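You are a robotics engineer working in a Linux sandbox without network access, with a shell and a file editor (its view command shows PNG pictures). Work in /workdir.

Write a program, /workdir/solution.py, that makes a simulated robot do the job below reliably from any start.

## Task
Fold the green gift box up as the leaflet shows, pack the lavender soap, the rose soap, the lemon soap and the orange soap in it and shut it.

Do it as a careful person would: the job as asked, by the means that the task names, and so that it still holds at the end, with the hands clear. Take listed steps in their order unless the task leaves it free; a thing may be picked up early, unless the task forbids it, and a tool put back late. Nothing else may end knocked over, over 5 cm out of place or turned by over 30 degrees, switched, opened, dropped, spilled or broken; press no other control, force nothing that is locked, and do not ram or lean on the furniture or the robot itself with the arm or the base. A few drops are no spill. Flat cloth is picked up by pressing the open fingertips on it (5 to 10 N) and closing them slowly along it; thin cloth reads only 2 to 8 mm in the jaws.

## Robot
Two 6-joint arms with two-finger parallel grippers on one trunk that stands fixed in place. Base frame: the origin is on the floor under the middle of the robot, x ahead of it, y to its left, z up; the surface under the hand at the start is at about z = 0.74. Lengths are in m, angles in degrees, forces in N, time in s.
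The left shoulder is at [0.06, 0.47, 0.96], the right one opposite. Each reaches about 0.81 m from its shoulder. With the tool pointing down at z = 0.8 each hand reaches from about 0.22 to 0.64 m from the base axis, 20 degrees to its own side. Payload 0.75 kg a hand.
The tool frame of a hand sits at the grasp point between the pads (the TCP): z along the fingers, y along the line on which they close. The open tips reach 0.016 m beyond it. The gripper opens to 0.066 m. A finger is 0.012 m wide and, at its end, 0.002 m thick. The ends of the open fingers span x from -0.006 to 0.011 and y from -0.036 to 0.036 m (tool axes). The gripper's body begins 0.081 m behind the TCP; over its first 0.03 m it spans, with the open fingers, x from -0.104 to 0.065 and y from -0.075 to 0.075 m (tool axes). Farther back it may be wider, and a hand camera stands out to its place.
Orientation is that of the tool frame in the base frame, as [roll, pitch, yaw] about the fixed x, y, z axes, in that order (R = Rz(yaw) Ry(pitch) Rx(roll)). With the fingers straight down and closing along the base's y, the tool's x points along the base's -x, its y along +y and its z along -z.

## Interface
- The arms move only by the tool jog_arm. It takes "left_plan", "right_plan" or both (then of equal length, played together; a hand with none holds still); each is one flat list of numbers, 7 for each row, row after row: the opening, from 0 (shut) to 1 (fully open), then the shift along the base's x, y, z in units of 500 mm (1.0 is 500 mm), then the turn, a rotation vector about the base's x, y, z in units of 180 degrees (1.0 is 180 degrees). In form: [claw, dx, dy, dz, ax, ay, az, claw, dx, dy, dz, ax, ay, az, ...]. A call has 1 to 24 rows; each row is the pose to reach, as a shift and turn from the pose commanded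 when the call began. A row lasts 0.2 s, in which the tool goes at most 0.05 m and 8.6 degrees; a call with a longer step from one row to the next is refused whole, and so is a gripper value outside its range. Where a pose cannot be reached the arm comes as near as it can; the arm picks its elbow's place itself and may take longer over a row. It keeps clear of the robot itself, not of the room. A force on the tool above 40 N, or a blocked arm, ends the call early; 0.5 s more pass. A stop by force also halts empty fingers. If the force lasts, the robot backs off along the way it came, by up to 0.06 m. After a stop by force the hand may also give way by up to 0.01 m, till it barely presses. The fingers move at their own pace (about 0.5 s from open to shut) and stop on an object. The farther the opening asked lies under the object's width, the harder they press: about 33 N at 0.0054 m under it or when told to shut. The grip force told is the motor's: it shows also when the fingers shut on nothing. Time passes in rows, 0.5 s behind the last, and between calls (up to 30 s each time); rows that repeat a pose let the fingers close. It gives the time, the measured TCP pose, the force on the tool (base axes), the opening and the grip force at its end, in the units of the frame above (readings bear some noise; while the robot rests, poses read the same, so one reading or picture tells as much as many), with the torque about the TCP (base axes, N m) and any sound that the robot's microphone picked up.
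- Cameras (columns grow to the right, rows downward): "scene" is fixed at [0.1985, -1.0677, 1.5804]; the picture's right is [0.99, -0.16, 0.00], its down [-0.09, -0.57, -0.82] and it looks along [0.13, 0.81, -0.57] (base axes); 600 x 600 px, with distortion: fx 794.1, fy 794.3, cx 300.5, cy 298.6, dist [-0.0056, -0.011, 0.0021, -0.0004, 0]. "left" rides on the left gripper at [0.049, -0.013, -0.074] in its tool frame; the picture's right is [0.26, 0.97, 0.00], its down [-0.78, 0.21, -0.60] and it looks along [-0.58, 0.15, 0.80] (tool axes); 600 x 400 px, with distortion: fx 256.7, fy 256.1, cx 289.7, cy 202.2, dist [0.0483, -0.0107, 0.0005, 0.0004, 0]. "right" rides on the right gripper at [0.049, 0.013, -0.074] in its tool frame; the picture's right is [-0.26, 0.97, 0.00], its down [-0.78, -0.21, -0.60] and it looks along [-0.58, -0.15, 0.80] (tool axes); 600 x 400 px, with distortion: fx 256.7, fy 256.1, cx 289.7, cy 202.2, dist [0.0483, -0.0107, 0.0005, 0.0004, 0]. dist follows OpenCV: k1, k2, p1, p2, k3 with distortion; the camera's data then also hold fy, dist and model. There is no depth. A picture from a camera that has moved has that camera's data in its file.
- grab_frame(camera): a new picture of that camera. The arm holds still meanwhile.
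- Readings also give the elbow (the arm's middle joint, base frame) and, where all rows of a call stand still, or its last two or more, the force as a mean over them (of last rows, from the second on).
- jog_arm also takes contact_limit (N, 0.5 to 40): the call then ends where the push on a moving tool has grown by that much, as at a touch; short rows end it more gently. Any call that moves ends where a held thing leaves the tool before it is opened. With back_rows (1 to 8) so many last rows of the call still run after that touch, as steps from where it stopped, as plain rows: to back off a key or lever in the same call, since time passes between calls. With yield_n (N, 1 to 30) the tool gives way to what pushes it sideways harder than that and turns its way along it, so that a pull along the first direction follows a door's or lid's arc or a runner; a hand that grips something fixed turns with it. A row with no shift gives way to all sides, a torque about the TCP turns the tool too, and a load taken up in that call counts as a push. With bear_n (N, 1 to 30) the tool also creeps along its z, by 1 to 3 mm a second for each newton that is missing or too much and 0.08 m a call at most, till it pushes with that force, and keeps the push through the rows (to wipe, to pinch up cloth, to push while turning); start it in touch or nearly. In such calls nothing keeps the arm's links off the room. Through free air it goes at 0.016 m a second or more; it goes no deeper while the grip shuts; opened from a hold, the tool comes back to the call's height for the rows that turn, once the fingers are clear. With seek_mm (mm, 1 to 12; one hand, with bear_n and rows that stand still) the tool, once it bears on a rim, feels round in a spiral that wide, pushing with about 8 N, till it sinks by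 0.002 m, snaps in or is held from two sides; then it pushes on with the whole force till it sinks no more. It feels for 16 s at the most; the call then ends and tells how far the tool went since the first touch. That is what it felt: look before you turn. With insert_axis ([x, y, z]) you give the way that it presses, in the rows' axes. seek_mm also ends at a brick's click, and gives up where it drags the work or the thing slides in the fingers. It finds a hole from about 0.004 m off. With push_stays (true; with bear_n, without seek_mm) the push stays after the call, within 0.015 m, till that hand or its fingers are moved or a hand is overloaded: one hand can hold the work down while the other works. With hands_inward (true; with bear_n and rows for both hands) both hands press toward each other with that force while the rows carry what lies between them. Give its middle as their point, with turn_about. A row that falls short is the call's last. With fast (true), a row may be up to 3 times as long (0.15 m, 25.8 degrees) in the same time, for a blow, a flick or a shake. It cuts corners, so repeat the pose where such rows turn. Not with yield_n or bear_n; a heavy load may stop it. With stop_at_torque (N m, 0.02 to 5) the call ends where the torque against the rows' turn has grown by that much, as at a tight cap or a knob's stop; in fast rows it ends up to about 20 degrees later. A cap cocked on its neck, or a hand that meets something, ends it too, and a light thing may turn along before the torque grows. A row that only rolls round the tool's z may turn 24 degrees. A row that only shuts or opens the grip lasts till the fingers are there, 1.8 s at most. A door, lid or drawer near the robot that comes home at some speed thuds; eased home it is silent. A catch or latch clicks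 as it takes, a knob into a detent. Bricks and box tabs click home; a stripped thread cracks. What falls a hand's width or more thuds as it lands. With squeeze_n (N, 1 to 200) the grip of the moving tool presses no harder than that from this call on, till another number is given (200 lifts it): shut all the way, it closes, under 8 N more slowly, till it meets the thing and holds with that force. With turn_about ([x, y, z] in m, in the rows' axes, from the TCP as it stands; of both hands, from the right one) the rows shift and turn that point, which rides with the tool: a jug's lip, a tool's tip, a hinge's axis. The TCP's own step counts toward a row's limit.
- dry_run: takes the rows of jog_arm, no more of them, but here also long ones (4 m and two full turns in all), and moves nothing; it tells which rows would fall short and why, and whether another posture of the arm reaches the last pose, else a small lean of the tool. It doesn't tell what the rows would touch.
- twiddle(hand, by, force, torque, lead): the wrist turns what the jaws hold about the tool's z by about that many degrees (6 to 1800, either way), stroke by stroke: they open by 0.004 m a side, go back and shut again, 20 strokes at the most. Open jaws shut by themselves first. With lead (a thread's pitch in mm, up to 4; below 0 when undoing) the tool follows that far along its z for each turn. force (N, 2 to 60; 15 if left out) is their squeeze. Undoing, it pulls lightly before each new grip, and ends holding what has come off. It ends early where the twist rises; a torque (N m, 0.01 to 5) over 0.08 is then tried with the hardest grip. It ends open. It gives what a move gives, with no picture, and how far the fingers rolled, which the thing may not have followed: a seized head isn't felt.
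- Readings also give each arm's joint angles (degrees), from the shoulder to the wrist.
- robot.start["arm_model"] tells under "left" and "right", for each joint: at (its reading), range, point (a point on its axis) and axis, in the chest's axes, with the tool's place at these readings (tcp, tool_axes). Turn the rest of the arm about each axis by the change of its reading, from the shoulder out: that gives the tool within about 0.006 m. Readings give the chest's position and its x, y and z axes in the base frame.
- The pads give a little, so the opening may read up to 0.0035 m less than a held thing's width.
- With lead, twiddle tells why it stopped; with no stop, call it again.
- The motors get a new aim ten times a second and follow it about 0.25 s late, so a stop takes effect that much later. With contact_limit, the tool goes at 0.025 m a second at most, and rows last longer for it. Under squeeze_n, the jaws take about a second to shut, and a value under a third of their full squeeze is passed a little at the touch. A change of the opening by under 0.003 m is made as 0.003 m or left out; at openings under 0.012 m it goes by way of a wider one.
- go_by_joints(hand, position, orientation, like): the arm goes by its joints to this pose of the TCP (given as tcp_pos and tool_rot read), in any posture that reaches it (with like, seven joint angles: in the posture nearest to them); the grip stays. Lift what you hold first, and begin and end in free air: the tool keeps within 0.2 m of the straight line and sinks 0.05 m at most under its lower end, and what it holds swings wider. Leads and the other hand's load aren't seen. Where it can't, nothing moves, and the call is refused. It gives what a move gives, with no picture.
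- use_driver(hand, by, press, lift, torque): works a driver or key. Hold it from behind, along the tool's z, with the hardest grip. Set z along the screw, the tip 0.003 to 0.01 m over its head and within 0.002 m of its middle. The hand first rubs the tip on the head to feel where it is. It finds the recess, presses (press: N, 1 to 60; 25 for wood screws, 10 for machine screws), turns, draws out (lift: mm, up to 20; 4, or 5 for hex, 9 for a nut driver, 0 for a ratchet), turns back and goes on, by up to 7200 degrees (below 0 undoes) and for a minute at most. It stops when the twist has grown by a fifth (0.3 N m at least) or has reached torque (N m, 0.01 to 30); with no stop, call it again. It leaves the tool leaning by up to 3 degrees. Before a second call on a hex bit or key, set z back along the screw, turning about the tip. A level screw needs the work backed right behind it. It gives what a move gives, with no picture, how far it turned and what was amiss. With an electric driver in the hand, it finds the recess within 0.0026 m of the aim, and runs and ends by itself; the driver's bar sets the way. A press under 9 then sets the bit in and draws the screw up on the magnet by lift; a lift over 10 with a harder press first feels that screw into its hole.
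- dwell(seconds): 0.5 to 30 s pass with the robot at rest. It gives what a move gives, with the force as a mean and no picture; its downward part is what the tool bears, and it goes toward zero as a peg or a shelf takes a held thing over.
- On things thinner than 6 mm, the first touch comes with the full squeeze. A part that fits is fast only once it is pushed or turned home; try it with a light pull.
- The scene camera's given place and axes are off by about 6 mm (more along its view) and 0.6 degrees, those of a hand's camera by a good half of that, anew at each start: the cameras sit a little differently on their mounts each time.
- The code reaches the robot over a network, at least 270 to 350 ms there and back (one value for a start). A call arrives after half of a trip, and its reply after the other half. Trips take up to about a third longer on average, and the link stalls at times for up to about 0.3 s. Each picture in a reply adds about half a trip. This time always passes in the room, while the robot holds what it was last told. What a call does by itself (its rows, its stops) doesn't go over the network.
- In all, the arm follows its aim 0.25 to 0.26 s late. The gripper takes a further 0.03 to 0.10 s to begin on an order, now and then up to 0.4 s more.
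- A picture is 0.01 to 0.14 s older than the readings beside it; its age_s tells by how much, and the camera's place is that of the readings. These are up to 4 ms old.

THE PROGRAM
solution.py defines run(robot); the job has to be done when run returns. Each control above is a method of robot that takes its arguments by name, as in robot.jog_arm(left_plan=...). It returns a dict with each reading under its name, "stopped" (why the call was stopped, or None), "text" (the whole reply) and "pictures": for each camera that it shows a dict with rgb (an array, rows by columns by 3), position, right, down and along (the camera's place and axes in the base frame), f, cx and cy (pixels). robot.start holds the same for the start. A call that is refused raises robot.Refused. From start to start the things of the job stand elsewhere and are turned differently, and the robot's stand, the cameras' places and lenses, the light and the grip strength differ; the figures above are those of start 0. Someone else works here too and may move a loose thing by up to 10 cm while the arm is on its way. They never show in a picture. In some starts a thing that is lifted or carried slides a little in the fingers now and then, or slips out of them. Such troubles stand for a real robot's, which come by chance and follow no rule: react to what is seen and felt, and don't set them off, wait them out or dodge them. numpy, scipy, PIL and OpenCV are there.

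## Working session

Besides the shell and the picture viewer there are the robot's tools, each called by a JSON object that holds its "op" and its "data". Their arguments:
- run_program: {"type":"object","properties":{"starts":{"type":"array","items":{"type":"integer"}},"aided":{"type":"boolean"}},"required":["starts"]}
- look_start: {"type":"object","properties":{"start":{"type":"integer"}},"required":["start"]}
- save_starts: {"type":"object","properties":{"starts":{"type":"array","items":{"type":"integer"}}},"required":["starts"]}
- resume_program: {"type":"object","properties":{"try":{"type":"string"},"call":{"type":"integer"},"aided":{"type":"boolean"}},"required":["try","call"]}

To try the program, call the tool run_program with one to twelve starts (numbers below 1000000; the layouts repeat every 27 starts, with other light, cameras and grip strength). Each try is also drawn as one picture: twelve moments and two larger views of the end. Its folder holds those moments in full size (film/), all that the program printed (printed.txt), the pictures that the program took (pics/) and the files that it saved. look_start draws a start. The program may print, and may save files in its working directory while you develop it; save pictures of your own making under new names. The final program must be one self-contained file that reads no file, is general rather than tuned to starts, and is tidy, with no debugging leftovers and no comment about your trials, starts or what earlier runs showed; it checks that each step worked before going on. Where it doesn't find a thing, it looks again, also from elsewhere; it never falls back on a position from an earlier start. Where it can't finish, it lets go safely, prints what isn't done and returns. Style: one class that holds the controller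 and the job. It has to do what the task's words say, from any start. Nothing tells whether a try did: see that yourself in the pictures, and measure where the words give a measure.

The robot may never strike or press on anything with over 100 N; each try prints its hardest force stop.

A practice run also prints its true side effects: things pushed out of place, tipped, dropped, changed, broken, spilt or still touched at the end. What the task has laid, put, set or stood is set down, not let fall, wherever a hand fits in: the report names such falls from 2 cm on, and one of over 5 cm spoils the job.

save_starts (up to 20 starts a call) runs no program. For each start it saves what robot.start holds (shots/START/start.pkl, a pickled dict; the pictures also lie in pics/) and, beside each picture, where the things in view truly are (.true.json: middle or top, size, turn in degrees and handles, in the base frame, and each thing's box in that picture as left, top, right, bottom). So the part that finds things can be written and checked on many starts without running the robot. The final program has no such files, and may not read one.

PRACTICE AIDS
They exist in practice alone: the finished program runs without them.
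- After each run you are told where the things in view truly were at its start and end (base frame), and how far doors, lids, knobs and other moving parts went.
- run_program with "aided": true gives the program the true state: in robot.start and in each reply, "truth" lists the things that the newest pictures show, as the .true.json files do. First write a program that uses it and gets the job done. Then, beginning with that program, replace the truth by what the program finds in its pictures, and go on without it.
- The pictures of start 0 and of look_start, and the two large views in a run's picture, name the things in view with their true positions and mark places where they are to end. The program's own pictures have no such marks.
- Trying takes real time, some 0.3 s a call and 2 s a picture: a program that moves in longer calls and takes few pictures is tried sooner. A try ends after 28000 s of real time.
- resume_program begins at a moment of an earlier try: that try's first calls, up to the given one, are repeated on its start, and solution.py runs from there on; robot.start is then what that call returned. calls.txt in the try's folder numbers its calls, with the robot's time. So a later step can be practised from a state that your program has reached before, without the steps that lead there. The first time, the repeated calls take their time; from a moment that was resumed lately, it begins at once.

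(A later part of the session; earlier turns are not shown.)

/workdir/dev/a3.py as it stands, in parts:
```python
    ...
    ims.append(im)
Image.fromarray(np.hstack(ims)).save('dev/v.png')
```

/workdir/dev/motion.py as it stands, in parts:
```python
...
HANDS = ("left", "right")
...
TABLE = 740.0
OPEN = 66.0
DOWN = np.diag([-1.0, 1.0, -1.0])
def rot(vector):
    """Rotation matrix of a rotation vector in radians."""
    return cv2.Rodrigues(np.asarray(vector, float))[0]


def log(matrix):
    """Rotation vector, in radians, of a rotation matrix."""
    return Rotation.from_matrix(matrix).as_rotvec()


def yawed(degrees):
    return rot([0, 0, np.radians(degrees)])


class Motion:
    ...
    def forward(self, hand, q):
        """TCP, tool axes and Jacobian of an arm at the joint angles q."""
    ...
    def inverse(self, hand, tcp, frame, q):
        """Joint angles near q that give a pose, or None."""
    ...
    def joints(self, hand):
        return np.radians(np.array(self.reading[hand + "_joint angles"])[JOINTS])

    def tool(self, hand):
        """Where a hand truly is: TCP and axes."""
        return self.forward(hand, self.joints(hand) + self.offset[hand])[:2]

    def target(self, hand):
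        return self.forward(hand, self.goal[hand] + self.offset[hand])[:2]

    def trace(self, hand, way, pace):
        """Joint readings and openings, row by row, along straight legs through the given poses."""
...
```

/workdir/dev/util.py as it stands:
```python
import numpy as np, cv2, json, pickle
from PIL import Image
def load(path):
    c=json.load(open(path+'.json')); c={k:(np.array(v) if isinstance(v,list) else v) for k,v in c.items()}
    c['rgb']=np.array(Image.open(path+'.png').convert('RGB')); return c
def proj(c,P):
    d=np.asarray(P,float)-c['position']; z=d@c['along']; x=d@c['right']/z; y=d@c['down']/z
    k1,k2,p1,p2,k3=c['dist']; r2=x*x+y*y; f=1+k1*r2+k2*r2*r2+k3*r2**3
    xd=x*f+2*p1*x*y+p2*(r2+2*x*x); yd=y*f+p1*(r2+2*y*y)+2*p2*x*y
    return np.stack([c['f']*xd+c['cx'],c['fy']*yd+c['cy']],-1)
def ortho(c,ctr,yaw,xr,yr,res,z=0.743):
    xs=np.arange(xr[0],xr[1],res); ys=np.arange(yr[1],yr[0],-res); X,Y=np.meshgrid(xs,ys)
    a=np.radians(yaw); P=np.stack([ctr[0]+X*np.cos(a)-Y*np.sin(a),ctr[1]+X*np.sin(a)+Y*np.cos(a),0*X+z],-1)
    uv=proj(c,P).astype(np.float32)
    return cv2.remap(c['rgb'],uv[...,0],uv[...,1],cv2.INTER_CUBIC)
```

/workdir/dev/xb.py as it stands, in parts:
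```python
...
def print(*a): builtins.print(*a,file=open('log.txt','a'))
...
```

```bash
cd /workdir; cat > dev/geo.py <<'E'


def mirrored(half):
    return half + [(-u, v) for u, v in half[::-1]]


def make_panels():
    """The blank, in mm about the middle of its base: parent, hinge point, way out from it, outline."""
    panels = {
        "base": (None, None, None, mirrored([(86.5, -76.5), (86.5, 76.5)])),
        "front wall": ("base", (0, -76.5), (0, -1), mirrored([(86.5, -124.75), (86.5, -76.5)])),
        "wall top": ("front wall", (0, -124.75), (0, -1), mirrored([(84, -131.5), (84.3, -124.75)])),
        "inner wall": ("wall top", (0, -131.5), (0, -1), mirrored(
            [(29, -178), (32, -181), (62, -181), (65, -178), (81.2, -178), (84, -131.5)])),
        "back wall": ("base", (0, 76.5), (0, 1), mirrored([(86, 76.5), (86, 124.75)])),
        "lid": ("back wall", (0, 124.75), (0, 1), mirrored([(82.5, 124.75), (82, 267.7)])),
        "lid flap": ("lid", (0, 267.7), (0, 1), mirrored([(76.5, 267.7), (65.2, 307.4)]))}
    for name, sign in (("left", -1), ("right", 1)):
        for part, parent, hinge, way, outline in (
                ("side", "base", (86.5, 0), (1, 0), [(86.5, -73.2), (135, -73.2), (135, 73.2), (86.5, 73.2)]),
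                ("front ear", name + " side", (111, -73.2), (0, -1),
                 [(89.5, -73.2), (89.5, -133.4), (123.2, -133.5), (133.2, -113.2), (133, -73.2)]),
                ("back ear", name + " side", (111, 73.2), (0, 1),
                 [(89.5, 73.2), (132.7, 73.2), (132.8, 109.1), (122.6, 129.2), (89.5, 129.3)]),
                ("lid wing", "lid", (82, 205), (1, 0),
                 [(82, 131.9), (90.3, 133.6), (100.9, 141.1), (112.5, 157.3), (121.8, 175.5), (121.6, 245.8), (82, 260.9)])):
            hinge, way, *outline = [(sign * u, v) for u, v in [hinge, way] + outline[::sign]]
            panels[f"{name} {part}"] = (parent, hinge, way, outline)
    return panels


PANELS = make_panels()


def folded(angles):
    """Turn and shift of each panel's middle plane in the box's frame, for the given crease angles."""
    places = {"base": (np.eye(3), np.array([0, 0, 1.5]))}
    for name, (parent, hinge, way, _) in PANELS.items():
        if parent:
            frame, shift = places[parent]
            turn = rot(np.array([way[1], -way[0], 0]) * np.radians(angles.get(name, 0)))
            pivot = np.array([*hinge, 0])
            places[name] = (frame @ turn, shift + frame @ (pivot - turn @ pivot))
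    return places
E
cat > dev/check.py <<'E'
from scipy.spatial import cKDTree
def _box(x,y,z,d=9):
    g=[np.linspace(a,b,max(2,int(abs(b-a)/d)+2)) for a,b in (x,y,z)]
    P=np.stack(np.meshgrid(*g,indexing='ij'),-1); m=np.ones(P.shape[:3],bool); m[1:-1,1:-1,1:-1]=False
    return P[m]
def _finger(t):
    return [(x,y,16-t) for x in np.linspace(max(-30,-1-.364*t),min(28,8+.176*t),3) for y in (.096*t,min(27,2+.477*t))]
_FING=np.array([p for t in range(0,88,4) for p in _finger(t)])
def _body(h):
    c=-13 if h=='left' else 13
    return np.vstack([_box((-35,20),(-75,75),(-100,-72)),_box((45,65),(c-14,c+14),(-97,-75)),_box((20,45),(c-8,c+8),(-110,-95)),_box((-115,-60),(-21,21),(-140,-90)),_box((-60,-35),(-15,15),(-130,-105)),_box((-32,28),(-30,30),(-235,-100),12)])
_BODY={h:_body(h) for h in HANDS}
def cloud(h,pose,q=None,s=None):
    p,R,w=pose
    f=np.vstack([(_FING+[0,w/2,0])*[1,k,1] for k in (1,-1)])@R.T+p
    b=_BODY[h]@R.T+p
    if q is not None:
        wr=p-200*R[:,2]; ax=s.forward(h,q)[2][3:,3]; ax=ax*np.sign(ax@(np.array([60,470 if h=='left' else -470,1100])-wr))
        e1=np.cross(ax,[0,0,1]); e1/=np.linalg.norm(e1); e2=np.cross(ax,e1)
        b=np.vstack([b]+[wr+np.arange(-20,300,20)[:,None]*ax+30*(np.cos(a)*e1+np.sin(a)*e2) for a in np.arange(8)*np.pi/4])
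    return f,b
def _fill(o):
    o=np.array(o,np.float32); lo,hi=o.min(0),o.max(0)
    g=[(u,v) for u in np.arange(lo[0],hi[0],7) for v in np.arange(lo[1],hi[1],7) if cv2.pointPolygonTest(o,(float(u),float(v)),False)>0]
    e=[a+(b-a)*k for a,b in zip(o,np.roll(o,1,0)) for k in np.arange(0,1,4/np.linalg.norm(b-a))]
    P=np.array(g+e); return np.c_[P,0*P[:,0]]
_PAN={n:_fill(p[3]) for n,p in PANELS.items()}
def boxcloud(s,angles,skip=()):
    return np.vstack([s.world(_PAN[n]@R.T+t) for n,(R,t) in folded(angles).items() if n not in skip])
def platform(P):
    d=np.maximum(np.c_[P[:,0]-175,0*P[:,0],np.maximum(P[:,2]-850,780-P[:,2])],0); return np.linalg.norm(d,axis=1).min()
def reach(h,pose): return 600-np.linalg.norm(pose[0]-200*pose[1][:,2]-[60,470 if h=='left' else -470,960])
def clear(s,poses,angles,qs=None):
    """clearances: hands, and for each hand reach, platform, body to card/table"""
    C={h:cloud(h,p,qs and qs[h],s) for h,p in poses.items()}; out={}
    if len(C)==2: out['hh']=cKDTree(np.vstack(C['left'])).query(np.vstack(C['right']))[0].min()
    T=cKDTree(boxcloud(s,angles))
    for h,(f,b) in C.items():
        out[h[0]+'reach']=reach(h,poses[h]); out[h[0]+'plat']=platform(np.vstack([f,b])); out[h[0]+'body']=min(T.query(b)[0].min(),b[:,2].min()-TABLE)
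        if qs: out[h[0]+'j5']=abs(np.degrees(qs[h][4]))
    return out
E
cat > dev/s1.py <<'E'
import pickle,itertools,types
exec(open('dev/motion.py').read()); exec(open('dev/geo.py').read()); exec(open('dev/check.py').read())
np.set_printoptions(precision=0,suppress=True,linewidth=200)
class S(Motion):
    def world(s,P): return np.asarray(P,float)@yawed(s.box[2]).T+[s.box[0],s.box[1],TABLE]
    def pose(s,point,heading,side=0,back=0,opening=0,finger=0):
        R=yawed(s.box[2]+heading)@DOWN@rot([np.radians(side),0,0])@rot([0,-np.radians(back),0])
        return s.world(point)-R@[3.5,finger*opening/2,16],R,opening
s=S(types.SimpleNamespace(start=pickle.load(open('shots/7/start.pkl','rb'))))
def IK(h,p): return s.inverse(h,p[0],p[1],s.joints(h))
def ev(seq):
    o={}
    for poses,ang in seq:
        qs={h:IK(h,p) for h,p in poses.items()}
        if any(q is None for q in qs.values()): return None
        for k,v in clear(s,poses,ang,qs).items(): o[k]=min(o.get(k,999),round(v))
    return o
def score(o): return -99 if o is None else min(v*(1.5 if 'reach' in k or 'body' in k or 'plat' in k or 'j5' in k else 1) for k,v in o.items())
if __name__=='__main__':
  for sg,box,L,H,pre in ((1,(350,30,0),'left','right',{}),(-1,(395,0,0),'right','left',{'right side':83})):
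    s.box=box; name='right side' if sg>0 else 'left side'; res=[]
    for la in (15,25):
      for hu,hv,hd,sd,bk in itertools.product((0,-20),(0,-20),(-90,-45,0,45,90),(-25,0,25),(-15,0,15,30)):
        Lp=lambda a,z,lo:s.pose((sg*(86.5+a),0,z),-90*sg,lo,la,66,1)
        Hp=lambda du:s.pose((sg*(hu+du),sg*hv,3),hd,sd,bk)
        o=ev([({L:Lp(50,0,6),H:Hp(0)},pre),({L:Lp(60,0,20),H:Hp(0)},pre),({L:Lp(0,38,15),H:Hp(0)},{**pre,name:90}),({L:Lp(-25,25,15),H:Hp(-25)},{**pre,name:135})])
        res.append((score(o),la,hu,hv,hd,sd,bk,o))
    for r in sorted(res,key=lambda r:-r[0])[:8]: print(r)
E
time python3 dev/s1.py
```

```text
(15.0, 25, 0, 0, 0, -25, 30, {'hh': 19, 'lreach': 10, 'lplat': 152, 'lbody': 54, 'lj5': 53, 'rreach': 139, 'rplat': 38, 'rbody': 31, 'rj5': 20})
(15.0, 25, 0, -20, 0, -25, 30, {'hh': 22, 'lreach': 10, 'lplat': 152, 'lbody': 54, 'lj5': 53, 'rreach': 157, 'rplat': 38, 'rbody': 31, 'rj5': 18})
(15.0, 25, -20, 0, 0, -25, 30, {'hh': 36, 'lreach': 10, 'lplat': 152, 'lbody': 54, 'lj5': 53, 'rreach': 146, 'rplat': 20, 'rbody': 31, 'rj5': 21})
(15.0, 25, -20, -20, 0, -25, 15, {'hh': 17, 'lreach': 10, 'lplat': 152, 'lbody': 54, 'lj5': 53, 'rreach': 151, 'rplat': 41, 'rbody': 43, 'rj5': 14})
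(15.0, 25, -20, -20, 0, -25, 30, {'hh': 41, 'lreach': 10, 'lplat': 152, 'lbody': 54, 'lj5': 53, 'rreach': 165, 'rplat': 20, 'rbody': 31, 'rj5': 20})
(14, 25, -20, 0, 0, -25, 15, {'hh': 14, 'lreach': 10, 'lplat': 152, 'lbody': 54, 'lj5': 53, 'rreach': 134, 'rplat': 41, 'rbody': 43, 'rj5': 16})
(12, 25, -20, -20, 45, -25, 30, {'hh': 12, 'lreach': 10, 'lplat': 152, 'lbody': 54, 'lj5': 53, 'rreach': 167, 'rplat': 55, 'rbody': 31, 'rj5': 15})
(10.5, 25, -20, 0, 90, 25, 30, {'hh': 13, 'lreach': 10, 'lplat': 152, 'lbody': 54, 'lj5': 53, 'rreach': 159, 'rplat': 11, 'rbody': 32, 'rj5': 7})
(0, 15, 0, 0, -90, -25, 0, {'hh': 0, 'rreach': 113, 'rplat': 0, 'rbody': 61, 'rj5': 27, 'lreach': 55, 'lplat': 103, 'lbody': 9, 'lj5': 51})
(0.0, 15, 0, 0, -90, -25, 15, {'hh': 1, 'rreach': 113, 'rplat': 0, 'rbody': 61, 'rj5': 27, 'lreach': 101, 'lplat': 100, 'lbody': 2, 'lj5': 27})
(0.0, 15, 0, 0, -90, -25, 30, {'hh': 1, 'rreach': 113, 'rplat': 0, 'rbody': 61, 'rj5': 27, 'lreach': 138, 'lplat': 101, 'lbody': 2, 'lj5': 3})
(0.0, 15, 0, 0, -90, 0, 0, {'hh': 1, 'rreach': 113, 'rplat': 0, 'rbody': 61, 'rj5': 27, 'lreach': 5, 'lplat': 145, 'lbody': 41, 'lj5': 73})
(0.0, 15, 0, 0, -90, 0, 15, {'hh': 1, 'rreach': 113, 'rplat': 0, 'rbody': 61, 'rj5': 27, 'lreach': 49, 'lplat': 145, 'lbody': 34, 'lj5': 50})
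(0, 15, 0, 0, -90, 0, 30, {'hh': 0, 'rreach': 113, 'rplat': 0, 'rbody': 61, 'rj5': 27, 'lreach': 87, 'lplat': 145, 'lbody': 21, 'lj5': 34})
(0.0, 15, 0, 0, -90, 25, 30, {'hh': 3, 'rreach': 113, 'rplat': 0, 'rbody': 61, 'rj5': 27, 'lreach': 27, 'lplat': 181, 'lbody': 1, 'lj5': 65})
(0.0, 15, 0, 0, -45, -25, 15, {'hh': 1, 'rreach': 113, 'rplat': 0, 'rbody': 61, 'rj5': 27, 'lreach': 40, 'lplat': 104, 'lbody': 2, 'lj5': 60})
real	0m38.283s
user	0m37.470s
sys	0m0.131s
```

```bash
cd /workdir; cat > dev/mont.py <<'E'
import sys; sys.path.insert(0,'dev')
from util import *
import glob
T=[]; r=0.004
for s in range(27):
    c=load(glob.glob(f'shots/{s}/pics/*scene.png')[0][:-4])
    im=ortho(c,(0,0),0,(0.05,0.85),(-0.6,0.55),r,0.74).copy()
    im=np.clip(im*(140/np.percentile(im[im>0],70)),0,255).astype(np.uint8)
    for x in (0.2,0.4,0.53): cv2.line(im,(int((x-.05)/r),0),(int((x-.05)/r),400),(255,0,0) if x!=.53 else (0,0,255),1)
    for y in (0,-.4): cv2.line(im,(0,int((.55-y)/r)),(400,int((.55-y)/r)),(255,0,0),1)
    cv2.putText(im,str(s),(2,14),0,.5,(255,255,0),1); T.append(im)
Image.fromarray(np.vstack([np.hstack(T[i:i+9]) for i in (0,9,18)])).save('dev/v.png')
E
python3 dev/mont.py
```

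```text
(no output)
```

View /workdir/dev/v.png

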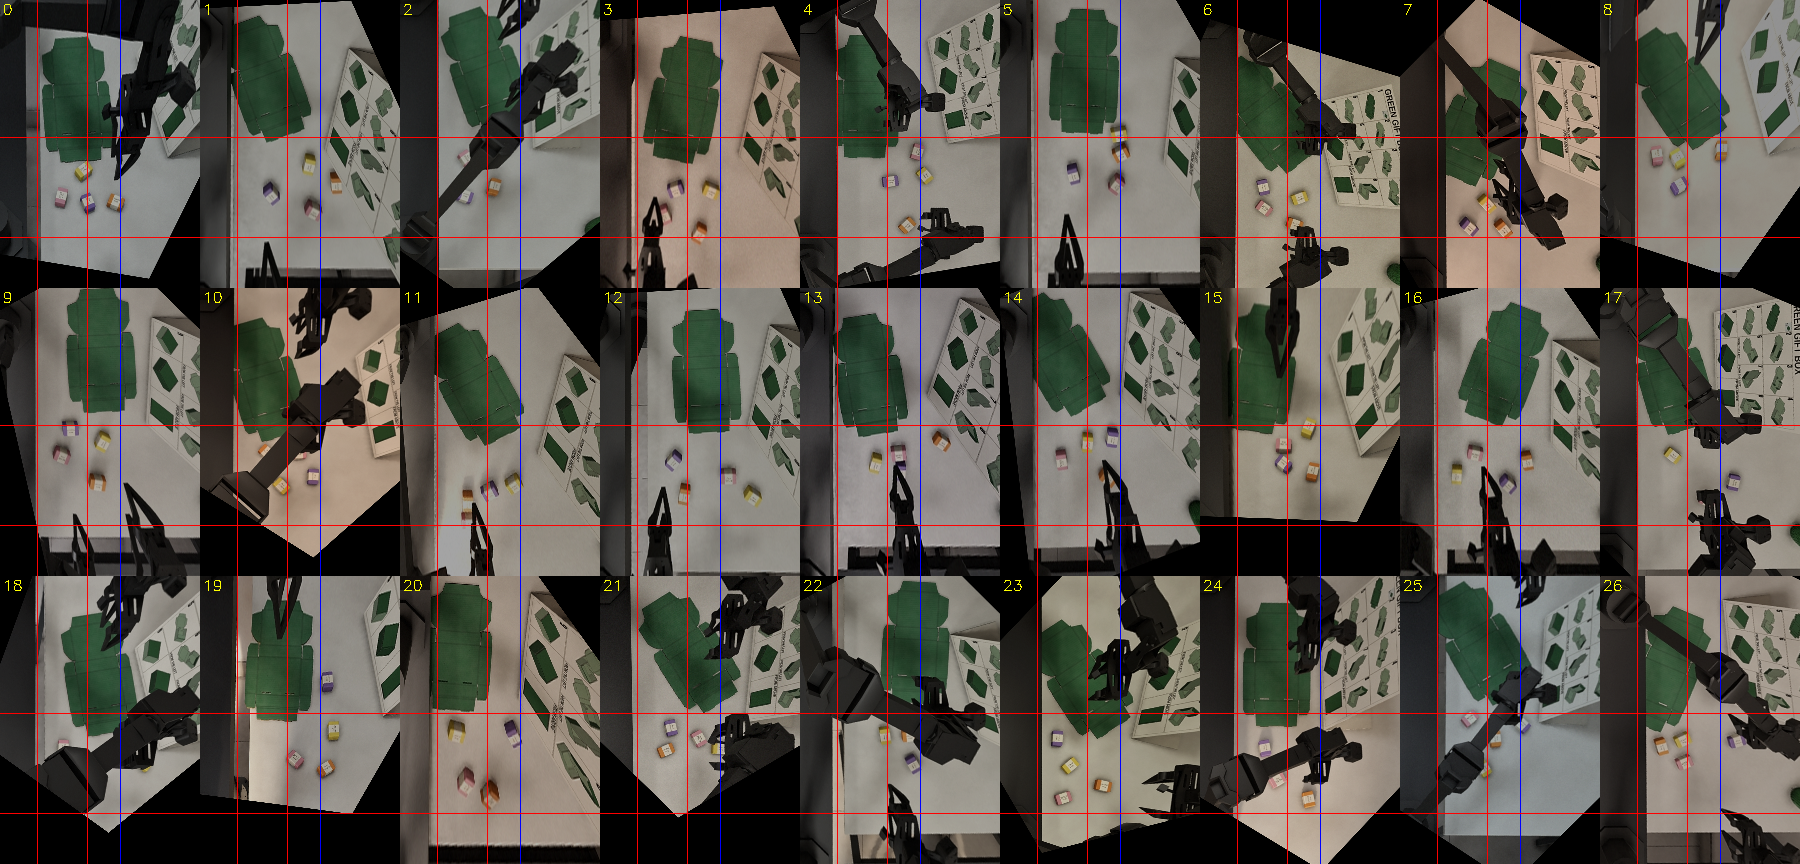

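```bash
cd /workdir
cat > dev/job.py <<'E'


YAW = 8.0
SHOULDER = {"left": np.array([60, 470.0]), "right": np.array([60, -470.0])}
OTHER = {"left": "right", "right": "left"}


def sin(degrees):
    return np.sin(np.radians(degrees))


def cos(degrees):
    return np.cos(np.radians(degrees))


class Job(Motion):
    def world(self, points, box=None):
        x, y, yaw = self.box if box is None else box
        return np.asarray(points, float) @ yawed(yaw).T + [x, y, TABLE]

    def local(self, points):
        return (np.asarray(points, float) - [*self.box[:2], TABLE]) @ yawed(self.box[2])

    def place(self, point, heading, side=0, back=0, opening=0, finger=0):
        """The pose that puts the end of a finger on a point."""
        frame = yawed(heading) @ DOWN @ rot([np.radians(side), 0, 0]) @ rot([0, -np.radians(back), 0])
        rise = np.array([0, 0, 4.5 * abs(sin(back))])
        return point + rise - frame @ [3.5, finger * opening / 2, 16], frame, opening

    def pose(self, point, heading, *lean, **grip):
        return self.place(self.world(point), self.box[2] + heading, *lean, **grip)

    def natural(self, hand, point, least=10):
        """A pose for the shut fingertips that leans toward the hand's shoulder as far as the reach asks."""
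        way = point[:2] - SHOULDER[hand]
        back = np.degrees(np.arcsin(np.clip((np.linalg.norm(way) - 565) / 216, sin(least), 0.7)))
        return self.place(point, np.degrees(np.arctan2(way[1], way[0])), 0, back)

    def tip(self, hand, finger=0):
        tcp, frame = self.tool(hand)
        return tcp + frame @ [3.5, finger * self.reading[hand + "_width"] * 500, 16]

    def raised(self, pose, height):
        tcp, frame, opening = pose
        return np.array([*tcp[:2], max(tcp[2], TABLE + height)]), frame, opening

    def above(self, hand, pose, height=110):
        """The way up from where a hand is and over to above a pose."""
        return [self.raised((*self.target(hand), self.opening[hand]), height), self.raised(pose, height)]

    def rest(self, *hands):
        spots = {"left": ([300, 230, TABLE + 150], -40), "right": ([300, -250, TABLE + 150], 40)}
        self.move({hand: self.above(hand, self.place(np.array(spots[hand][0]), spots[hand][1], opening=OPEN), 120) for hand in hands}, pace=40)

    def wait(self, seconds):
        self.reading = self.robot.dwell(seconds=seconds)

    def press(self, poses, depth):
        """Sets fingertips down on the card; the soft arms then press by about 1 N for each mm of depth."""
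        shifted = lambda pose, by: (pose[0] + [0, 0, by], *pose[1:])
        self.move({hand: self.above(hand, pose) + [shifted(pose, 25)] for hand, pose in poses.items()}, pace=30)
        for hand in poses:
            self.load[hand] = depth
        self.move({hand: [shifted(pose, 6), shifted(pose, -depth)] for hand, pose in poses.items()}, pace=8, free=False)

    def release(self, *hands):
        ways = {}
        for hand in hands:
            self.load[hand] = 0
            tcp, frame = self.tool(hand)
            ways[hand] = [(tcp + [0, 0, by], frame, self.opening[hand]) for by in (0, 12, 40)]
        self.move(ways, pace=10, free=False)

    def slide(self, goal, spots):
        """Slides the box to a pose under both hands' fingertips."""
        start = np.array(self.box)
        self.press({hand: self.natural(hand, self.world(spot)) for hand, spot in spots.items()}, 5)
        count = int(np.abs((goal - start) * [1, 1, 3]).max() / 12) + 1
        boxes = [start + (goal - start) * k / count for k in range(1, count + 1)]
        self.move({hand: [self.natural(hand, self.world(spot, box) - [0, 0, 5]) for box in boxes] for hand, spot in spots.items()}, free=False)
        self.box = np.array(goal, float)
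        self.release(*spots)

    def hold(self, hand, spot, lean, at=None, depth=13):
        """Pins the box under a hand, and draws it along so that the pinned spot comes to a place."""
        self.press({hand: self.pose((*spot, 3), *lean)}, depth if at is None else 6)
        if at is not None:
            self.box[:2] += at - self.world((*spot, 0))[:2]
            self.move({hand: [self.pose((*spot, z), *lean) for z in (-3, 3 - depth)]}, pace=12, free=False)

    def fold_up(self, name, width, lifter, heading, back, holder_lean, at, most=195, seconds=30):
        """Lifts a panel off the table and folds it over while the other hand pins its neighbour."""
        hinge, way = (np.array(vector, float) for vector in PANELS[name][1:3])
        finger = np.sign(way @ [-sin(heading), cos(heading)])
        spot = hinge - 86 * way + [0, -12 if lifter == "left" else 12] * np.abs(way[::-1])[::-1] * 0

        def lift(out, z, lean):
            return self.pose((*(hinge + out * way), z), heading, finger * lean, back, opening=OPEN, finger=finger)

        holder = OTHER[lifter]
        self.hold(holder, spot, holder_lean, at)
        self.move({lifter: self.above(lifter, lift(width + 10, 30, 6)) + [lift(width + 10, 30, 6)]}, pace=30)
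        self.look(lifter, "pinned")
        self.move({lifter: [lift(width + 8, 8, 6)]}, pace=12, free=lifter)
        self.move({lifter: [lift(width + 4, -1, 6), lift(width - 10, -2, 6), lift(width - 28, -1, 6)]}, pace=8, free=False)
        self.note("preload", lifter, finger)
        for angle in (10, 20, 30, 40):
            self.move({lifter: [lift((width - 28) * cos(angle), (width - 12) * sin(angle) - 1, 6 + angle / 4)]}, pace=4, free=False)
            self.note(angle, lifter, finger)
        self.move({lifter: [lift(width, 20, 14), lift(width + 9, 16, 14), lift(width + 9, 8, 16)]}, pace=10, free=False)
        self.look(lifter, "set")
        low = [(width + 5, -2), (width - 13, -2), (width - 22, 3), (width - 30, 9), (width - 38, 14), (3, 0.42 * width), (-6, 0.46 * width)]
        for out, z in low:
            self.move({lifter: [lift(out, z, 16)]}, pace=6, free=False)
            self.note((out, z), lifter, finger)
        radius = 0.62 * width
        arc = [lift(radius * cos(angle), 1.5 + radius * sin(angle), 14) for angle in range(120, most + 1, 15)]
        for pose in arc:
            self.move({lifter: [pose]}, pace=8, free=False)
            self.note("arc", lifter, finger)
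        if seconds:
            self.wait(seconds)
        self.move({lifter: arc[::-1] + [lift(0, radius + 5, 14), lift(25, width - 5, 14), lift(30, width + 30, 14)]}, pace=10, free=False)
        self.release(holder)
        self.look(lifter, "folded")

    def fold_ears(self, end):
        """Turns the two front or back ears in."""
        hand, way = ("right", -1) if end == "front" else ("left", 1)
        holder = OTHER[hand]
        self.hold(holder, (0, -25 * way), (40 * way, 0, 22), depth=10)
        for side, sign in (("right", 1), ("left", -1)):
            def push(angle, radius, z):
                return self.pose((sign * (88 + radius * -sin(angle)), way * (73.2 + radius * cos(angle)), z), -20 * way, 12 * way, 8)
            self.look(hand, "ear")
            self.move({hand: self.above(hand, push(-45, 45, 30)) + [push(-45, 45, 30)]}, pace=30, free=hand)
            for angle in range(-15, 151, 15):
                self.move({hand: [push(angle, 37, 30)]}, pace=10, free=False)
                if angle % 45 == 0 or angle == 150:
                    self.note(angle, hand)
            self.wait(30)
            self.move({hand: [push(angle, 40, 30) for angle in (135, 110, 85, 60)] + [push(55, 42, 70)]}, pace=10, free=False)
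        self.release(holder)
        self.look(hand, "ears")

    def stages(self):
        def begin():
            for hand in HANDS:
                self.anchor(hand, self.forward(hand, self.joints(hand))[0] + [0, 20 * (hand == "left"), 20], DOWN)
            self.rest(*HANDS)
            self.look(None, "start")
            self.slide(np.array([355, 30, YAW]), {"left": (0, 170, 3), "right": (0, -150, 3)})
            self.rest(*HANDS)
            self.look(None, "slid")
        def far():
            self.fold_up("right side", 48.5, "left", -90, 25, (0, -25, 25), None)
            self.rest(*HANDS)
        def near():
            self.fold_up("left side", 48.5, "right", 90, 20, (0, 25, 0), np.array([400, 10]))
            self.rest(*HANDS)
        def ears():
            self.fold_ears("front")
            self.rest(*HANDS)
            self.fold_ears("back")
            self.rest(*HANDS)
        return [begin, far, near, ears]
E
cat > dev/aid.py <<'E'
import json,builtins,pickle,glob,os
def print(*a): builtins.print(*a,file=open('log.txt','a')) if not os.environ.get('FAKE') else builtins.print(*a)
np.set_printoptions(precision=0,suppress=True,linewidth=200)
OFFS={7:{'left':[.3,1.1,-1.3,-2.8,2.2,-.5],'right':[.2,-.2,.5,.8,-1.2,-1.2]},0:{'left':[1,-1.5,1.1,-1,-2.3,.7],'right':[2.2,.8,-.3,-4.8,-1.3,-1.7]}}
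def short(n): return ''.join(w[0] for w in n.split())
class Aid(Job):
    def truth(s):
        T={t['name'][15:]:t for t in s.reading['truth'] if 'gift' in t['name']}
        ang=dict(getattr(s,'tang',{})); ang.update({k:t['now'] for k,t in T.items() if 'now' in t}); s.tang=ang
        F=folded(ang); A=[];B=[]
        for k,t in T.items():
            if 'pivot' in t and k in('front wall','back wall','left side','right side','lid','lid flap','inner wall'):
                R,sh=F[k]; A.append((R@[*PANELS[k][1],0]+sh)[:2]); B.append(np.array(t['pivot'][:2])*1000)
        if '' in T: A.append([0,0]); B.append(np.array(T['']['centre'][:2])*1000)
        A=np.array(A)@[1,1j]; B=np.array(B)@[1,1j]; r=np.sum((B-B.mean())*np.conj(A-A.mean())); r/=abs(r); c=B.mean()-r*A.mean()
        return np.array([c.real,c.imag,np.degrees(np.angle(r))]),ang,T.get('',{}).get('tilt')
    def look(s,hand,tag=''):
        s.box,s.angles,tilt=s.truth()
        print('LOOK',tag,s.box.round(1).tolist(),s.angs(s.angles),'tilt %s'%tilt if tilt else '')
    def angs(s,a): return ' '.join(f'{short(k)}={v:.0f}' for k,v in a.items() if abs(v)>1)
    def note(s,tag,h,finger=0):
        if os.environ.get('FAKE'): return
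        box,ang,tilt=s.truth(); old=getattr(s,'noted',{}); ch={k:v for k,v in ang.items() if abs(v-old.get(k,0))>.9}; s.noted={**old,**ch}
        g,Rg=s.target(h); p=s.tip(h,finger); e=(p-g-Rg@[3.5,finger*s.opening[h]/2,16])@yawed(box[2])
        print('  ',tag,'tip',(p-[*box[:2],TABLE])@yawed(box[2]),'lag',e,'dbox',np.r_[(box[:2]-s.box[:2])@yawed(box[2])[:2,:2],box[2]-s.box[2]],' '.join(f'{short(k)}={v:.0f}' for k,v in ch.items()),'tilt %s'%tilt if tilt else '',*[l for l in s.reading['text'].split('\n') if 'sound' in l.lower() or 'click' in l.lower()])
    def snap(s,*cams):
        for c in cams or ('scene',): s.reading=s.robot.grab_frame(camera=c)
def run(robot):
    if robot.start['time_s']>0:
        f=max(glob.glob('/workdir/runs/*/st_%.1f.pkl'%robot.start['time_s'])); s=Aid.__new__(Aid); s.__dict__=pickle.load(open(f,'rb')); s.robot=robot; s.reading=robot.start
    else:
        s=Aid(robot); s.stage=0
        k=0 if abs(robot.start['left_tcp_pos'][0]-.3505)<.003 else 7
        s.offset={h:np.radians(v) for h,v in OFFS[k].items()}
        s.box,s.angles,_=s.truth()
    for f in s.stages()[s.stage:LAST]:
        print('==',f.__name__)
        try: f()
        except Exception:
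            import traceback; print(traceback.format_exc()[-700:]); break
        s.stage+=1; s.snap(); s.reading=robot.dwell(seconds=.5)
        print('== saved',s.stage,'t',s.reading['time_s'])
        pickle.dump({k:v for k,v in s.__dict__.items() if k not in('robot','reading')},open('st_%.1f.pkl'%s.reading['time_s'],'wb'))
E
cat > dev/build.sh <<'E'
cd /workdir; (cat dev/motion.py dev/geo.py dev/job.py dev/aid.py; echo "LAST=${1:-99}") > solution.py
E
cat > dev/last.sh <<'E'
cd /workdir; d=${2:-$(ls -d runs/* | tail -1)}; echo $d; cut -c1-${1:-200} $d/log.txt; for t in $(grep '== saved' $d/log.txt | awk '{print $5}'); do grep " $(printf %.1f $t) s dwell" $d/calls.txt; done
E
cat > dev/fake.py <<'E'
import os,sys,types; os.environ['FAKE']='1'
for f in ('motion','geo','check','job','aid'): exec(open(f'dev/{f}.py').read())
class Fake(Aid):
    def joints(s,h): return s.goal[h] if h in s.goal else Motion.joints(s,h)
    def learn(s,h): pass
    def wait(s,t): pass
    def snap(s,*a): pass
    def anchor(s,h,p,R): s.goal[h]=s.aim[h]=s.inverse(h,p,R,s.joints(h))
    def play(s,steps,o):
        for h in steps[0]: s.aim[h]=steps[-1][h][0]; s.reading[h+'_width']=steps[-1][h][1]/1000
    def look(s,h,tag=''): s.flush(tag)
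    def flush(s,tag):
        if s.worst: print('  ',tag,{k:v for k,v in s.worst.items() if v[0]<(25 if k=='hh' else 15)})
        s.worst={}
    def move(s,ways,pace=22,free=True,**o):
        rows={h:s.trace(h,w,pace) for h,w in ways.items()}; n=max(map(len,rows.values()))
        fr=sys._getframe(1)
        for k in sorted(set(range(0,n,2))|{n-1}):
            st={h:rows[h][min(k,len(rows[h])-1)] if h in rows else (s.goal[h],s.opening[h]) for h in HANDS}
            for key,v in clear(s,{h:(*s.forward(h,q)[:2],w) for h,(q,w) in st.items()},s.angles,{h:q for h,(q,w) in st.items()}).items():
                if v<s.worst.get(key,[999])[0]: s.worst[key]=(round(v),fr.f_lineno)
        Motion.move(s,ways,pace,free,**o)
AFTER={'far':{'right side':83},'near':{'left side':83},'ears':{f'{a} {b} ear':83 for a in HANDS for b in('front','back')},'front':{'front wall':90,'wall top':90,'inner wall':90},'wings':{'left lid wing':83,'right lid wing':83},'flap':{'lid flap':83},'back':{'back wall':50,'lid':20}}
s=Fake(types.SimpleNamespace(start=pickle.load(open('shots/7/start.pkl','rb')))); s.box=np.array([328,10,-23.]); s.angles={}; s.worst={}
first=sys.argv[1] if len(sys.argv)>1 else None; real=clear
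for f in s.stages():
    if first==f.__name__: first=None
    clear=real if first is None else (lambda *a:{})
    if first is None: print('==',f.__name__)
    f(); s.flush('end'); s.angles.update(AFTER.get(f.__name__,{}))
E
time python3 dev/fake.py
```

```text
== begin
   start {}
   slid {'rplat': (11, 64)}
== far
   pinned {'rj5': (11, 64)}
   set {'hh': (9, 105), 'rj5': (11, 104)}
   folded {'hh': (1, 123), 'rj5': (11, 114)}
   end {}
== near
   pinned {'hh': (10, 102)}
   set {'hh': (1, 105), 'rplat': (11, 110)}
   folded {'hh': (0, 114), 'rplat': (12, 114)}
   end {'hh': (10, 53)}
== ears
   ear {'lbody': (8, 64)}
   ear {'hh': (0, 138), 'lbody': (8, 136), 'rreach': (12, 136)}
   ears {'hh': (1, 138), 'lbody': (8, 136)}
   ear {'hh': (22, 53), 'rbody': (8, 64)}
   ear {'hh': (0, 138), 'rbody': (8, 136)}
   ears {'hh': (1, 138), 'rbody': (8, 136)}
   end {'hh': (22, 53)}
real	0m5.046s
user	0m5.114s
sys	0m0.048s
```

```bash
cd /workdir; cat > dev/opt.py <<'E'
import pickle,itertools,types,sys
for f in ('motion','geo','check','job'): exec(open(f'dev/{f}.py').read())
s=Job(types.SimpleNamespace(start=pickle.load(open('shots/7/start.pkl','rb'))))
Q={'left':np.radians([55,45,60,0,70,55.]),'right':np.radians([55,45,60,0,70,55.])}
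def IK(h,p): return s.inverse(h,p[0],p[1],Q[h])
NEED={'hh':28,'reach':15,'plat':18,'body':16,'j5':14}
def search(H,seq,make,lo,hi,cost=lambda x:0,n=700):
    """seq: [(worker pose, angles)]; make(x)-> holder pose"""
    W=OTHER[H]; P=[];w={}
    for pose,ang in seq:
        q=IK(W,pose)
        if q is None: print('unreachable',pose[0]); return
        P.append(np.vstack(cloud(W,pose,q,s)))
        for k,v in clear(s,{W:pose},ang,{W:q}).items(): w[k]=min(w.get(k,999),round(v))
    TW=cKDTree(np.vstack(P)); TB=cKDTree(np.vstack([boxcloud(s,a) for _,a in seq])); print(' worker',w)
    def ev(x):
        pose=make(x); q=IK(H,pose)
        if q is None: return -999,{}
        f,b=cloud(H,pose,q,s); f2=f[f[:,2]>TABLE+22]; a=np.vstack([f,b])
        o={'hh':TW.query(a,distance_upper_bound=90)[0].min(),'reach':reach(H,pose),'plat':platform(a),'body':min(TB.query(np.vstack([b,f2]),distance_upper_bound=60)[0].min(),b[:,2].min()-TABLE),'j5':abs(np.degrees(q[4]))}
        m=min(o[k]-NEED[k] for k in o)
        return min(m,0)*3+min(m,10)*.2-cost(x),{k:round(min(v,999)) for k,v in o.items()}
    rng=np.random.default_rng(0); lo,hi=np.array(lo,float),np.array(hi,float)
    R=sorted(((ev(x),x) for x in rng.uniform(lo,hi,(n//2,len(lo)))),key=lambda r:-r[0][0])[:3]
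    for b in R:
        for k in range(n//5):
            x=np.clip(b[1]+rng.normal(size=len(lo))*(hi-lo)*.08*(1-k/(n//5)*.8),lo,hi); e=ev(x)
            if e[0]>b[0][0]: b=(e,x)
        print('  ',b[1].round().astype(int).tolist(),round(b[0][0],1),b[0][1])
def flat(name,width,lifter,heading,back,box,pre,hdr=(-110,110)):
    s.box=np.array(box,float); hinge,way=(np.array(v,float) for v in PANELS[name][1:3]); f=np.sign(way@[-sin(heading),cos(heading)]); al=np.array([-way[1],way[0]])
    L=lambda out,z,lean:s.pose((*(hinge+out*way),z),heading,f*lean,back,opening=OPEN,finger=f)
    seq=[(L(width+10,30,6),pre),(L(width,0,6),pre),(L(width+9,4,16),pre),(L(28,28,16),{**pre,name:45}),(L(0,38,14),{**pre,name:90}),(L(-24,24,14),{**pre,name:135})]
    print(name,heading,back,box)
    search(OTHER[lifter],seq,lambda x:s.pose((*(hinge-x[0]*way+x[1]*al),3),*x[2:]),[70,-30,hdr[0],-35,-25],[130,30,hdr[1],35,35],lambda x:x[0]*.1+abs(x[1])*.1+np.hypot(x[3],x[4])*.1)
if __name__=='__main__':
    flat('right side',48.5,'left',-90,25,(355,30,8),{})
    flat('left side',48.5,'right',90,20,(403,20,8),{'right side':83},(-170,110))
    flat('left side',48.5,'right',90,28,(403,40,8),{'right side':83},(-170,110))
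    sides={'left side':83,'right side':83}
    for hand,way in (('right',-1),('left',1)):
      for hd,sd,bk in ((0,20*way,0),(-50*way,0,20),(-90*way,0,20)):
        s.box=np.array([385,-10*way,8.]); print('ears',hand,hd,sd,bk)
        seq=[(s.pose((sign*(88-37*sin(a)),way*(73.2+37*cos(a)),30),hd,sd,bk),sides) for sign in (1,-1) for a in (-45,30,90,145)]
        search(OTHER[hand],seq,lambda x:s.pose((x[0],x[1],3),*x[2:]),[-20,-60,-110,-35,-25],[20,60,110,35,35],lambda x:-x[1]*way*.05+np.hypot(x[3],x[4])*.1,400)
E
time python3 dev/opt.py
```

```text
right side -90 25 (355, 30, 8)
 worker {'lreach': 44, 'lplat': 149, 'lbody': 55, 'lj5': 46}
   [76, -30, 110, 27, 34] -14.2 {'hh': 32, 'reach': 156, 'plat': 101, 'body': 21, 'j5': 24}
   [120, -13, 65, 27, 30] -16.3 {'hh': 33, 'reach': 163, 'plat': 24, 'body': 21, 'j5': 22}
   [124, -30, -22, -35, -1] -18.9 {'hh': 28, 'reach': 179, 'plat': 74, 'body': 22, 'j5': 14}
left side 90 20 (403, 20, 8)
 worker {'rreach': 108, 'rplat': 13, 'rbody': 56, 'rj5': 19}
   [100, -30, 88, -19, -12] -29.8 {'hh': 23, 'reach': 49, 'plat': 186, 'body': 11, 'j5': 69}
   [111, -29, 85, -12, -18] -16.0 {'hh': 29, 'reach': 70, 'plat': 186, 'body': 17, 'j5': 57}
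   [117, -26, 21, 30, -16] -16.7 {'hh': 33, 'reach': 118, 'plat': 199, 'body': 21, 'j5': 36}
left side 90 28 (403, 40, 8)
 worker {'rreach': 110, 'rplat': 15, 'rbody': 44, 'rj5': 12}
   [117, -29, 82, -12, -17] -16.0 {'hh': 31, 'reach': 72, 'plat': 195, 'body': 19, 'j5': 59}
   [110, -30, 101, -4, -25] -16.5 {'hh': 28, 'reach': 140, 'plat': 155, 'body': 17, 'j5': 30}
   [117, -21, 16, 28, -15] -16.3 {'hh': 32, 'reach': 115, 'plat': 203, 'body': 21, 'j5': 40}
ears right 0 -20 0
 worker {'rreach': 32, 'rplat': 53, 'rbody': 47, 'rj5': 30}
   [-19, 39, 110, -6, -14] -2.5 {'hh': 33, 'reach': 130, 'plat': 100, 'body': 21, 'j5': 38}
   [-9, 33, -11, 35, 1] -3.9 {'hh': 34, 'reach': 160, 'plat': 134, 'body': 22, 'j5': 29}
   [11, 25, 32, 32, -14] -3.8 {'hh': 33, 'reach': 161, 'plat': 146, 'body': 21, 'j5': 19}
ears right 50 0 20
 worker {'rreach': 65, 'rplat': 22, 'rbody': 56, 'rj5': 18}
   [-19, 54, 110, -4, -21] -4.0 {'hh': 32, 'reach': 171, 'plat': 87, 'body': 21, 'j5': 24}
   [20, 48, -34, 33, 28] -5.8 {'hh': 34, 'reach': 194, 'plat': 134, 'body': 21, 'j5': 20}
   [11, 54, -2, 35, 0] -4.9 {'hh': 35, 'reach': 174, 'plat': 145, 'body': 22, 'j5': 25}
ears right 90 0 20
 worker {'rreach': 34, 'rplat': 40, 'rbody': 52, 'rj5': 30}
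   [-7, 43, -13, 22, 1] -3.7 {'hh': 32, 'reach': 137, 'plat': 135, 'body': 21, 'j5': 34}
   [-6, 25, 110, -11, -16] -2.2 {'hh': 33, 'reach': 115, 'plat': 120, 'body': 21, 'j5': 40}
   [-5, 41, 37, 8, -8] -2.7 {'hh': 31, 'reach': 111, 'plat': 134, 'body': 21, 'j5': 44}
ears left 0 20 0
 worker {'lreach': 81, 'lplat': 18, 'lbody': 49, 'lj5': 22}
   [10, -55, -35, -18, -5] -3.6 {'hh': 33, 'reach': 125, 'plat': 165, 'body': 21, 'j5': 36}
   [16, -30, 23, -30, 19] -4.0 {'hh': 33, 'reach': 136, 'plat': 160, 'body': 21, 'j5': 30}
   [17, -43, -38, -26, -5] -3.7 {'hh': 35, 'reach': 142, 'plat': 162, 'body': 21, 'j5': 24}
ears left -50 0 20
 worker {'lreach': 94, 'lplat': 0, 'lbody': 58, 'lj5': 23}
   [17, -29, -50, -26, -21] -3.7 {'hh': 33, 'reach': 130, 'plat': 171, 'body': 21, 'j5': 32}
   [17, -54, 51, -9, 32] -5.1 {'hh': 33, 'reach': 165, 'plat': 143, 'body': 21, 'j5': 19}
   [9, -56, -5, -35, -1] -5.1 {'hh': 36, 'reach': 146, 'plat': 168, 'body': 22, 'j5': 35}
ears left -90 0 20
 worker {'lreach': 81, 'lplat': 3, 'lbody': 53, 'lj5': 23}
   [11, -44, -56, -9, -10] -2.7 {'hh': 32, 'reach': 99, 'plat': 160, 'body': 21, 'j5': 45}
   [17, -31, 21, -27, 16] -3.8 {'hh': 33, 'reach': 130, 'plat': 161, 'body': 21, 'j5': 30}
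   [0, -52, -35, -7, -4] -2.5 {'hh': 33, 'reach': 97, 'plat': 162, 'body': 21, 'j5': 50}
real	0m47.730s
user	0m47.885s
sys	0m0.032s
```

```bash
cd /workdir; python3 - <<'E'
import re
s=open('dev/opt.py').read()
s=s.replace("L=lambda out,z,lean:s.pose((*(hinge+out*way),z),heading,f*lean,back,opening=OPEN,finger=f)","L=lambda out,z,lean,w=OPEN:s.pose((*(hinge+out*way),z),heading,f*lean,back,opening=w,finger=f)")
s=s.replace("(L(width+9,4,16),pre),(L(28,28,16),{**pre,name:45}),(L(0,38,14),{**pre,name:90}),(L(-24,24,14),{**pre,name:135})]","(L(width+7,4,14),pre),(L(28,28,22),{**pre,name:45}),(L(0,38,30,55),{**pre,name:90}),(L(-24,24,36,45),{**pre,name:135})]")
s=s[:s.index("if __name__")]
open('dev/opt.py','w').write(s)
E
cat > dev/o1.py <<'E'
exec(open('dev/opt.py').read())
flat('right side',48.5,'left',-90,22,(355,30,8),{},(-130,130))
flat('right side',48.5,'left',90,-14,(355,50,8),{},(-130,130))
flat('left side',48.5,'right',90,20,(405,20,8),{'right side':83},(-170,110))
flat('left side',48.5,'right',-90,-10,(405,20,8),{'right side':83},(-170,110))
E
time python3 dev/o1.py
```

```text
right side -90 22 (355, 30, 8)
 worker {'lreach': 39, 'lplat': 203, 'lbody': 56, 'lj5': 50}
   [101, 1, -13, -18, 21] -12.0 {'hh': 33, 'reach': 114, 'plat': 66, 'body': 21, 'j5': 29}
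   [111, 0, -10, -21, 12] -12.7 {'hh': 32, 'reach': 120, 'plat': 71, 'body': 21, 'j5': 26}
   [105, 0, 93, 29, 10] -12.6 {'hh': 34, 'reach': 120, 'plat': 36, 'body': 21, 'j5': 29}
right side 90 -14 (355, 50, 8)
 worker {'lreach': 33, 'lplat': 203, 'lbody': 56, 'lj5': 56}
   [99, 0, -11, -18, 23] -11.9 {'hh': 33, 'reach': 98, 'plat': 66, 'body': 21, 'j5': 32}
   [104, -1, -16, -19, 19] -12.2 {'hh': 33, 'reach': 97, 'plat': 65, 'body': 21, 'j5': 32}
   [106, -2, 93, 29, 11] -12.7 {'hh': 33, 'reach': 103, 'plat': 36, 'body': 21, 'j5': 31}
left side 90 20 (405, 20, 8)
 worker {'rreach': 135, 'rplat': 21, 'rbody': 57, 'rj5': 17}
   [102, -1, 39, -1, -22] -11.7 {'hh': 32, 'reach': 27, 'plat': 196, 'body': 20, 'j5': 72}
   [107, 0, 48, -1, -19] -11.8 {'hh': 34, 'reach': 37, 'plat': 197, 'body': 20, 'j5': 66}
   [116, -8, -21, 17, -3] -14.0 {'hh': 28, 'reach': 48, 'plat': 202, 'body': 17, 'j5': 59}
left side -90 -10 (405, 20, 8)
unreachable [336.29125558   4.05723914 805.65097024]
real	0m21.234s
user	0m21.362s
sys	0m0.032s
```

```bash
cd /workdir; python3 - <<'E'
s=open('dev/job.py').read()
s=s.replace('''spot = hinge - 86 * way + [0, -12 if lifter == "left" else 12] * np.abs(way[::-1])[::-1] * 0''','spot = hinge - 103 * way')
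s=s.replace('''def lift(out, z, lean):
            return self.pose((*(hinge + out * way), z), heading, finger * lean, back, opening=OPEN, finger=finger)''','''def lift(out, z, lean, opening=OPEN):
            return self.pose((*(hinge + out * way), z), heading, finger * lean, back, opening=opening, finger=finger)''')
s=s.replace("lift(width + 9, 16, 14), lift(width + 9, 8, 16)]","lift(width + 9, 16, 14), lift(width + 8, 8, 14)]")
s=s.replace('''        for out, z in low:
            self.move({lifter: [lift(out, z, 16)]}, pace=6, free=False)''','''        for (out, z), lean in zip(low, (14, 15, 17, 20, 23, 26, 29)):
            self.move({lifter: [lift(out, z, lean)]}, pace=6, free=False)''')
s=s.replace("1.5 + radius * sin(angle), 14) for","1.5 + radius * sin(angle), min(36, angle / 4), max(45, 100 - angle / 3)) for")
s=s.replace("[lift(0, radius + 5, 14), lift(25, width - 5, 14), lift(30, width + 30, 14)]","[lift(0, radius + 5, 26), lift(22, width - 5, 20), lift(25, width + 30, 14)]")
s=s.replace('"left", -90, 25, (0, -25, 25), None','"left", -90, 22, (-12, -19, 21), None').replace('90, 20, (0, 25, 0), np.array([400, 10])','90, 20, (42, 0, -21), np.array([421, 22])')
s=s.replace("self.hold(holder, (0, -25 * way), (40 * way, 0, 22), depth=10)","self.hold(holder, (0, -45 * way), (0, -28 * way, 0), np.array([385, -45 * way - 10 * way]), depth=10)").replace("z), -20 * way, 12 * way, 8)","z), 0, 20 * way, 0)")
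open('dev/job.py','w').write(s)
E
python3 dev/fake.py; sh dev/build.sh
```

```text
== begin
   start {}
   slid {'rplat': (11, 64)}
== far
   pinned {}
   set {'hh': (13, 105)}
   folded {'hh': (23, 123)}
   end {'hh': (19, 53)}
== near
   pinned {'lbody': (8, 89)}
   set {'hh': (6, 105), 'lbody': (10, 104)}
   folded {'hh': (17, 119), 'lbody': (10, 114)}
   end {}
== ears
   ear {}
   ear {}
   ears {}
   ear {}
   ear {}
   ears {'lplat': (7, 136)}
   end {}
```

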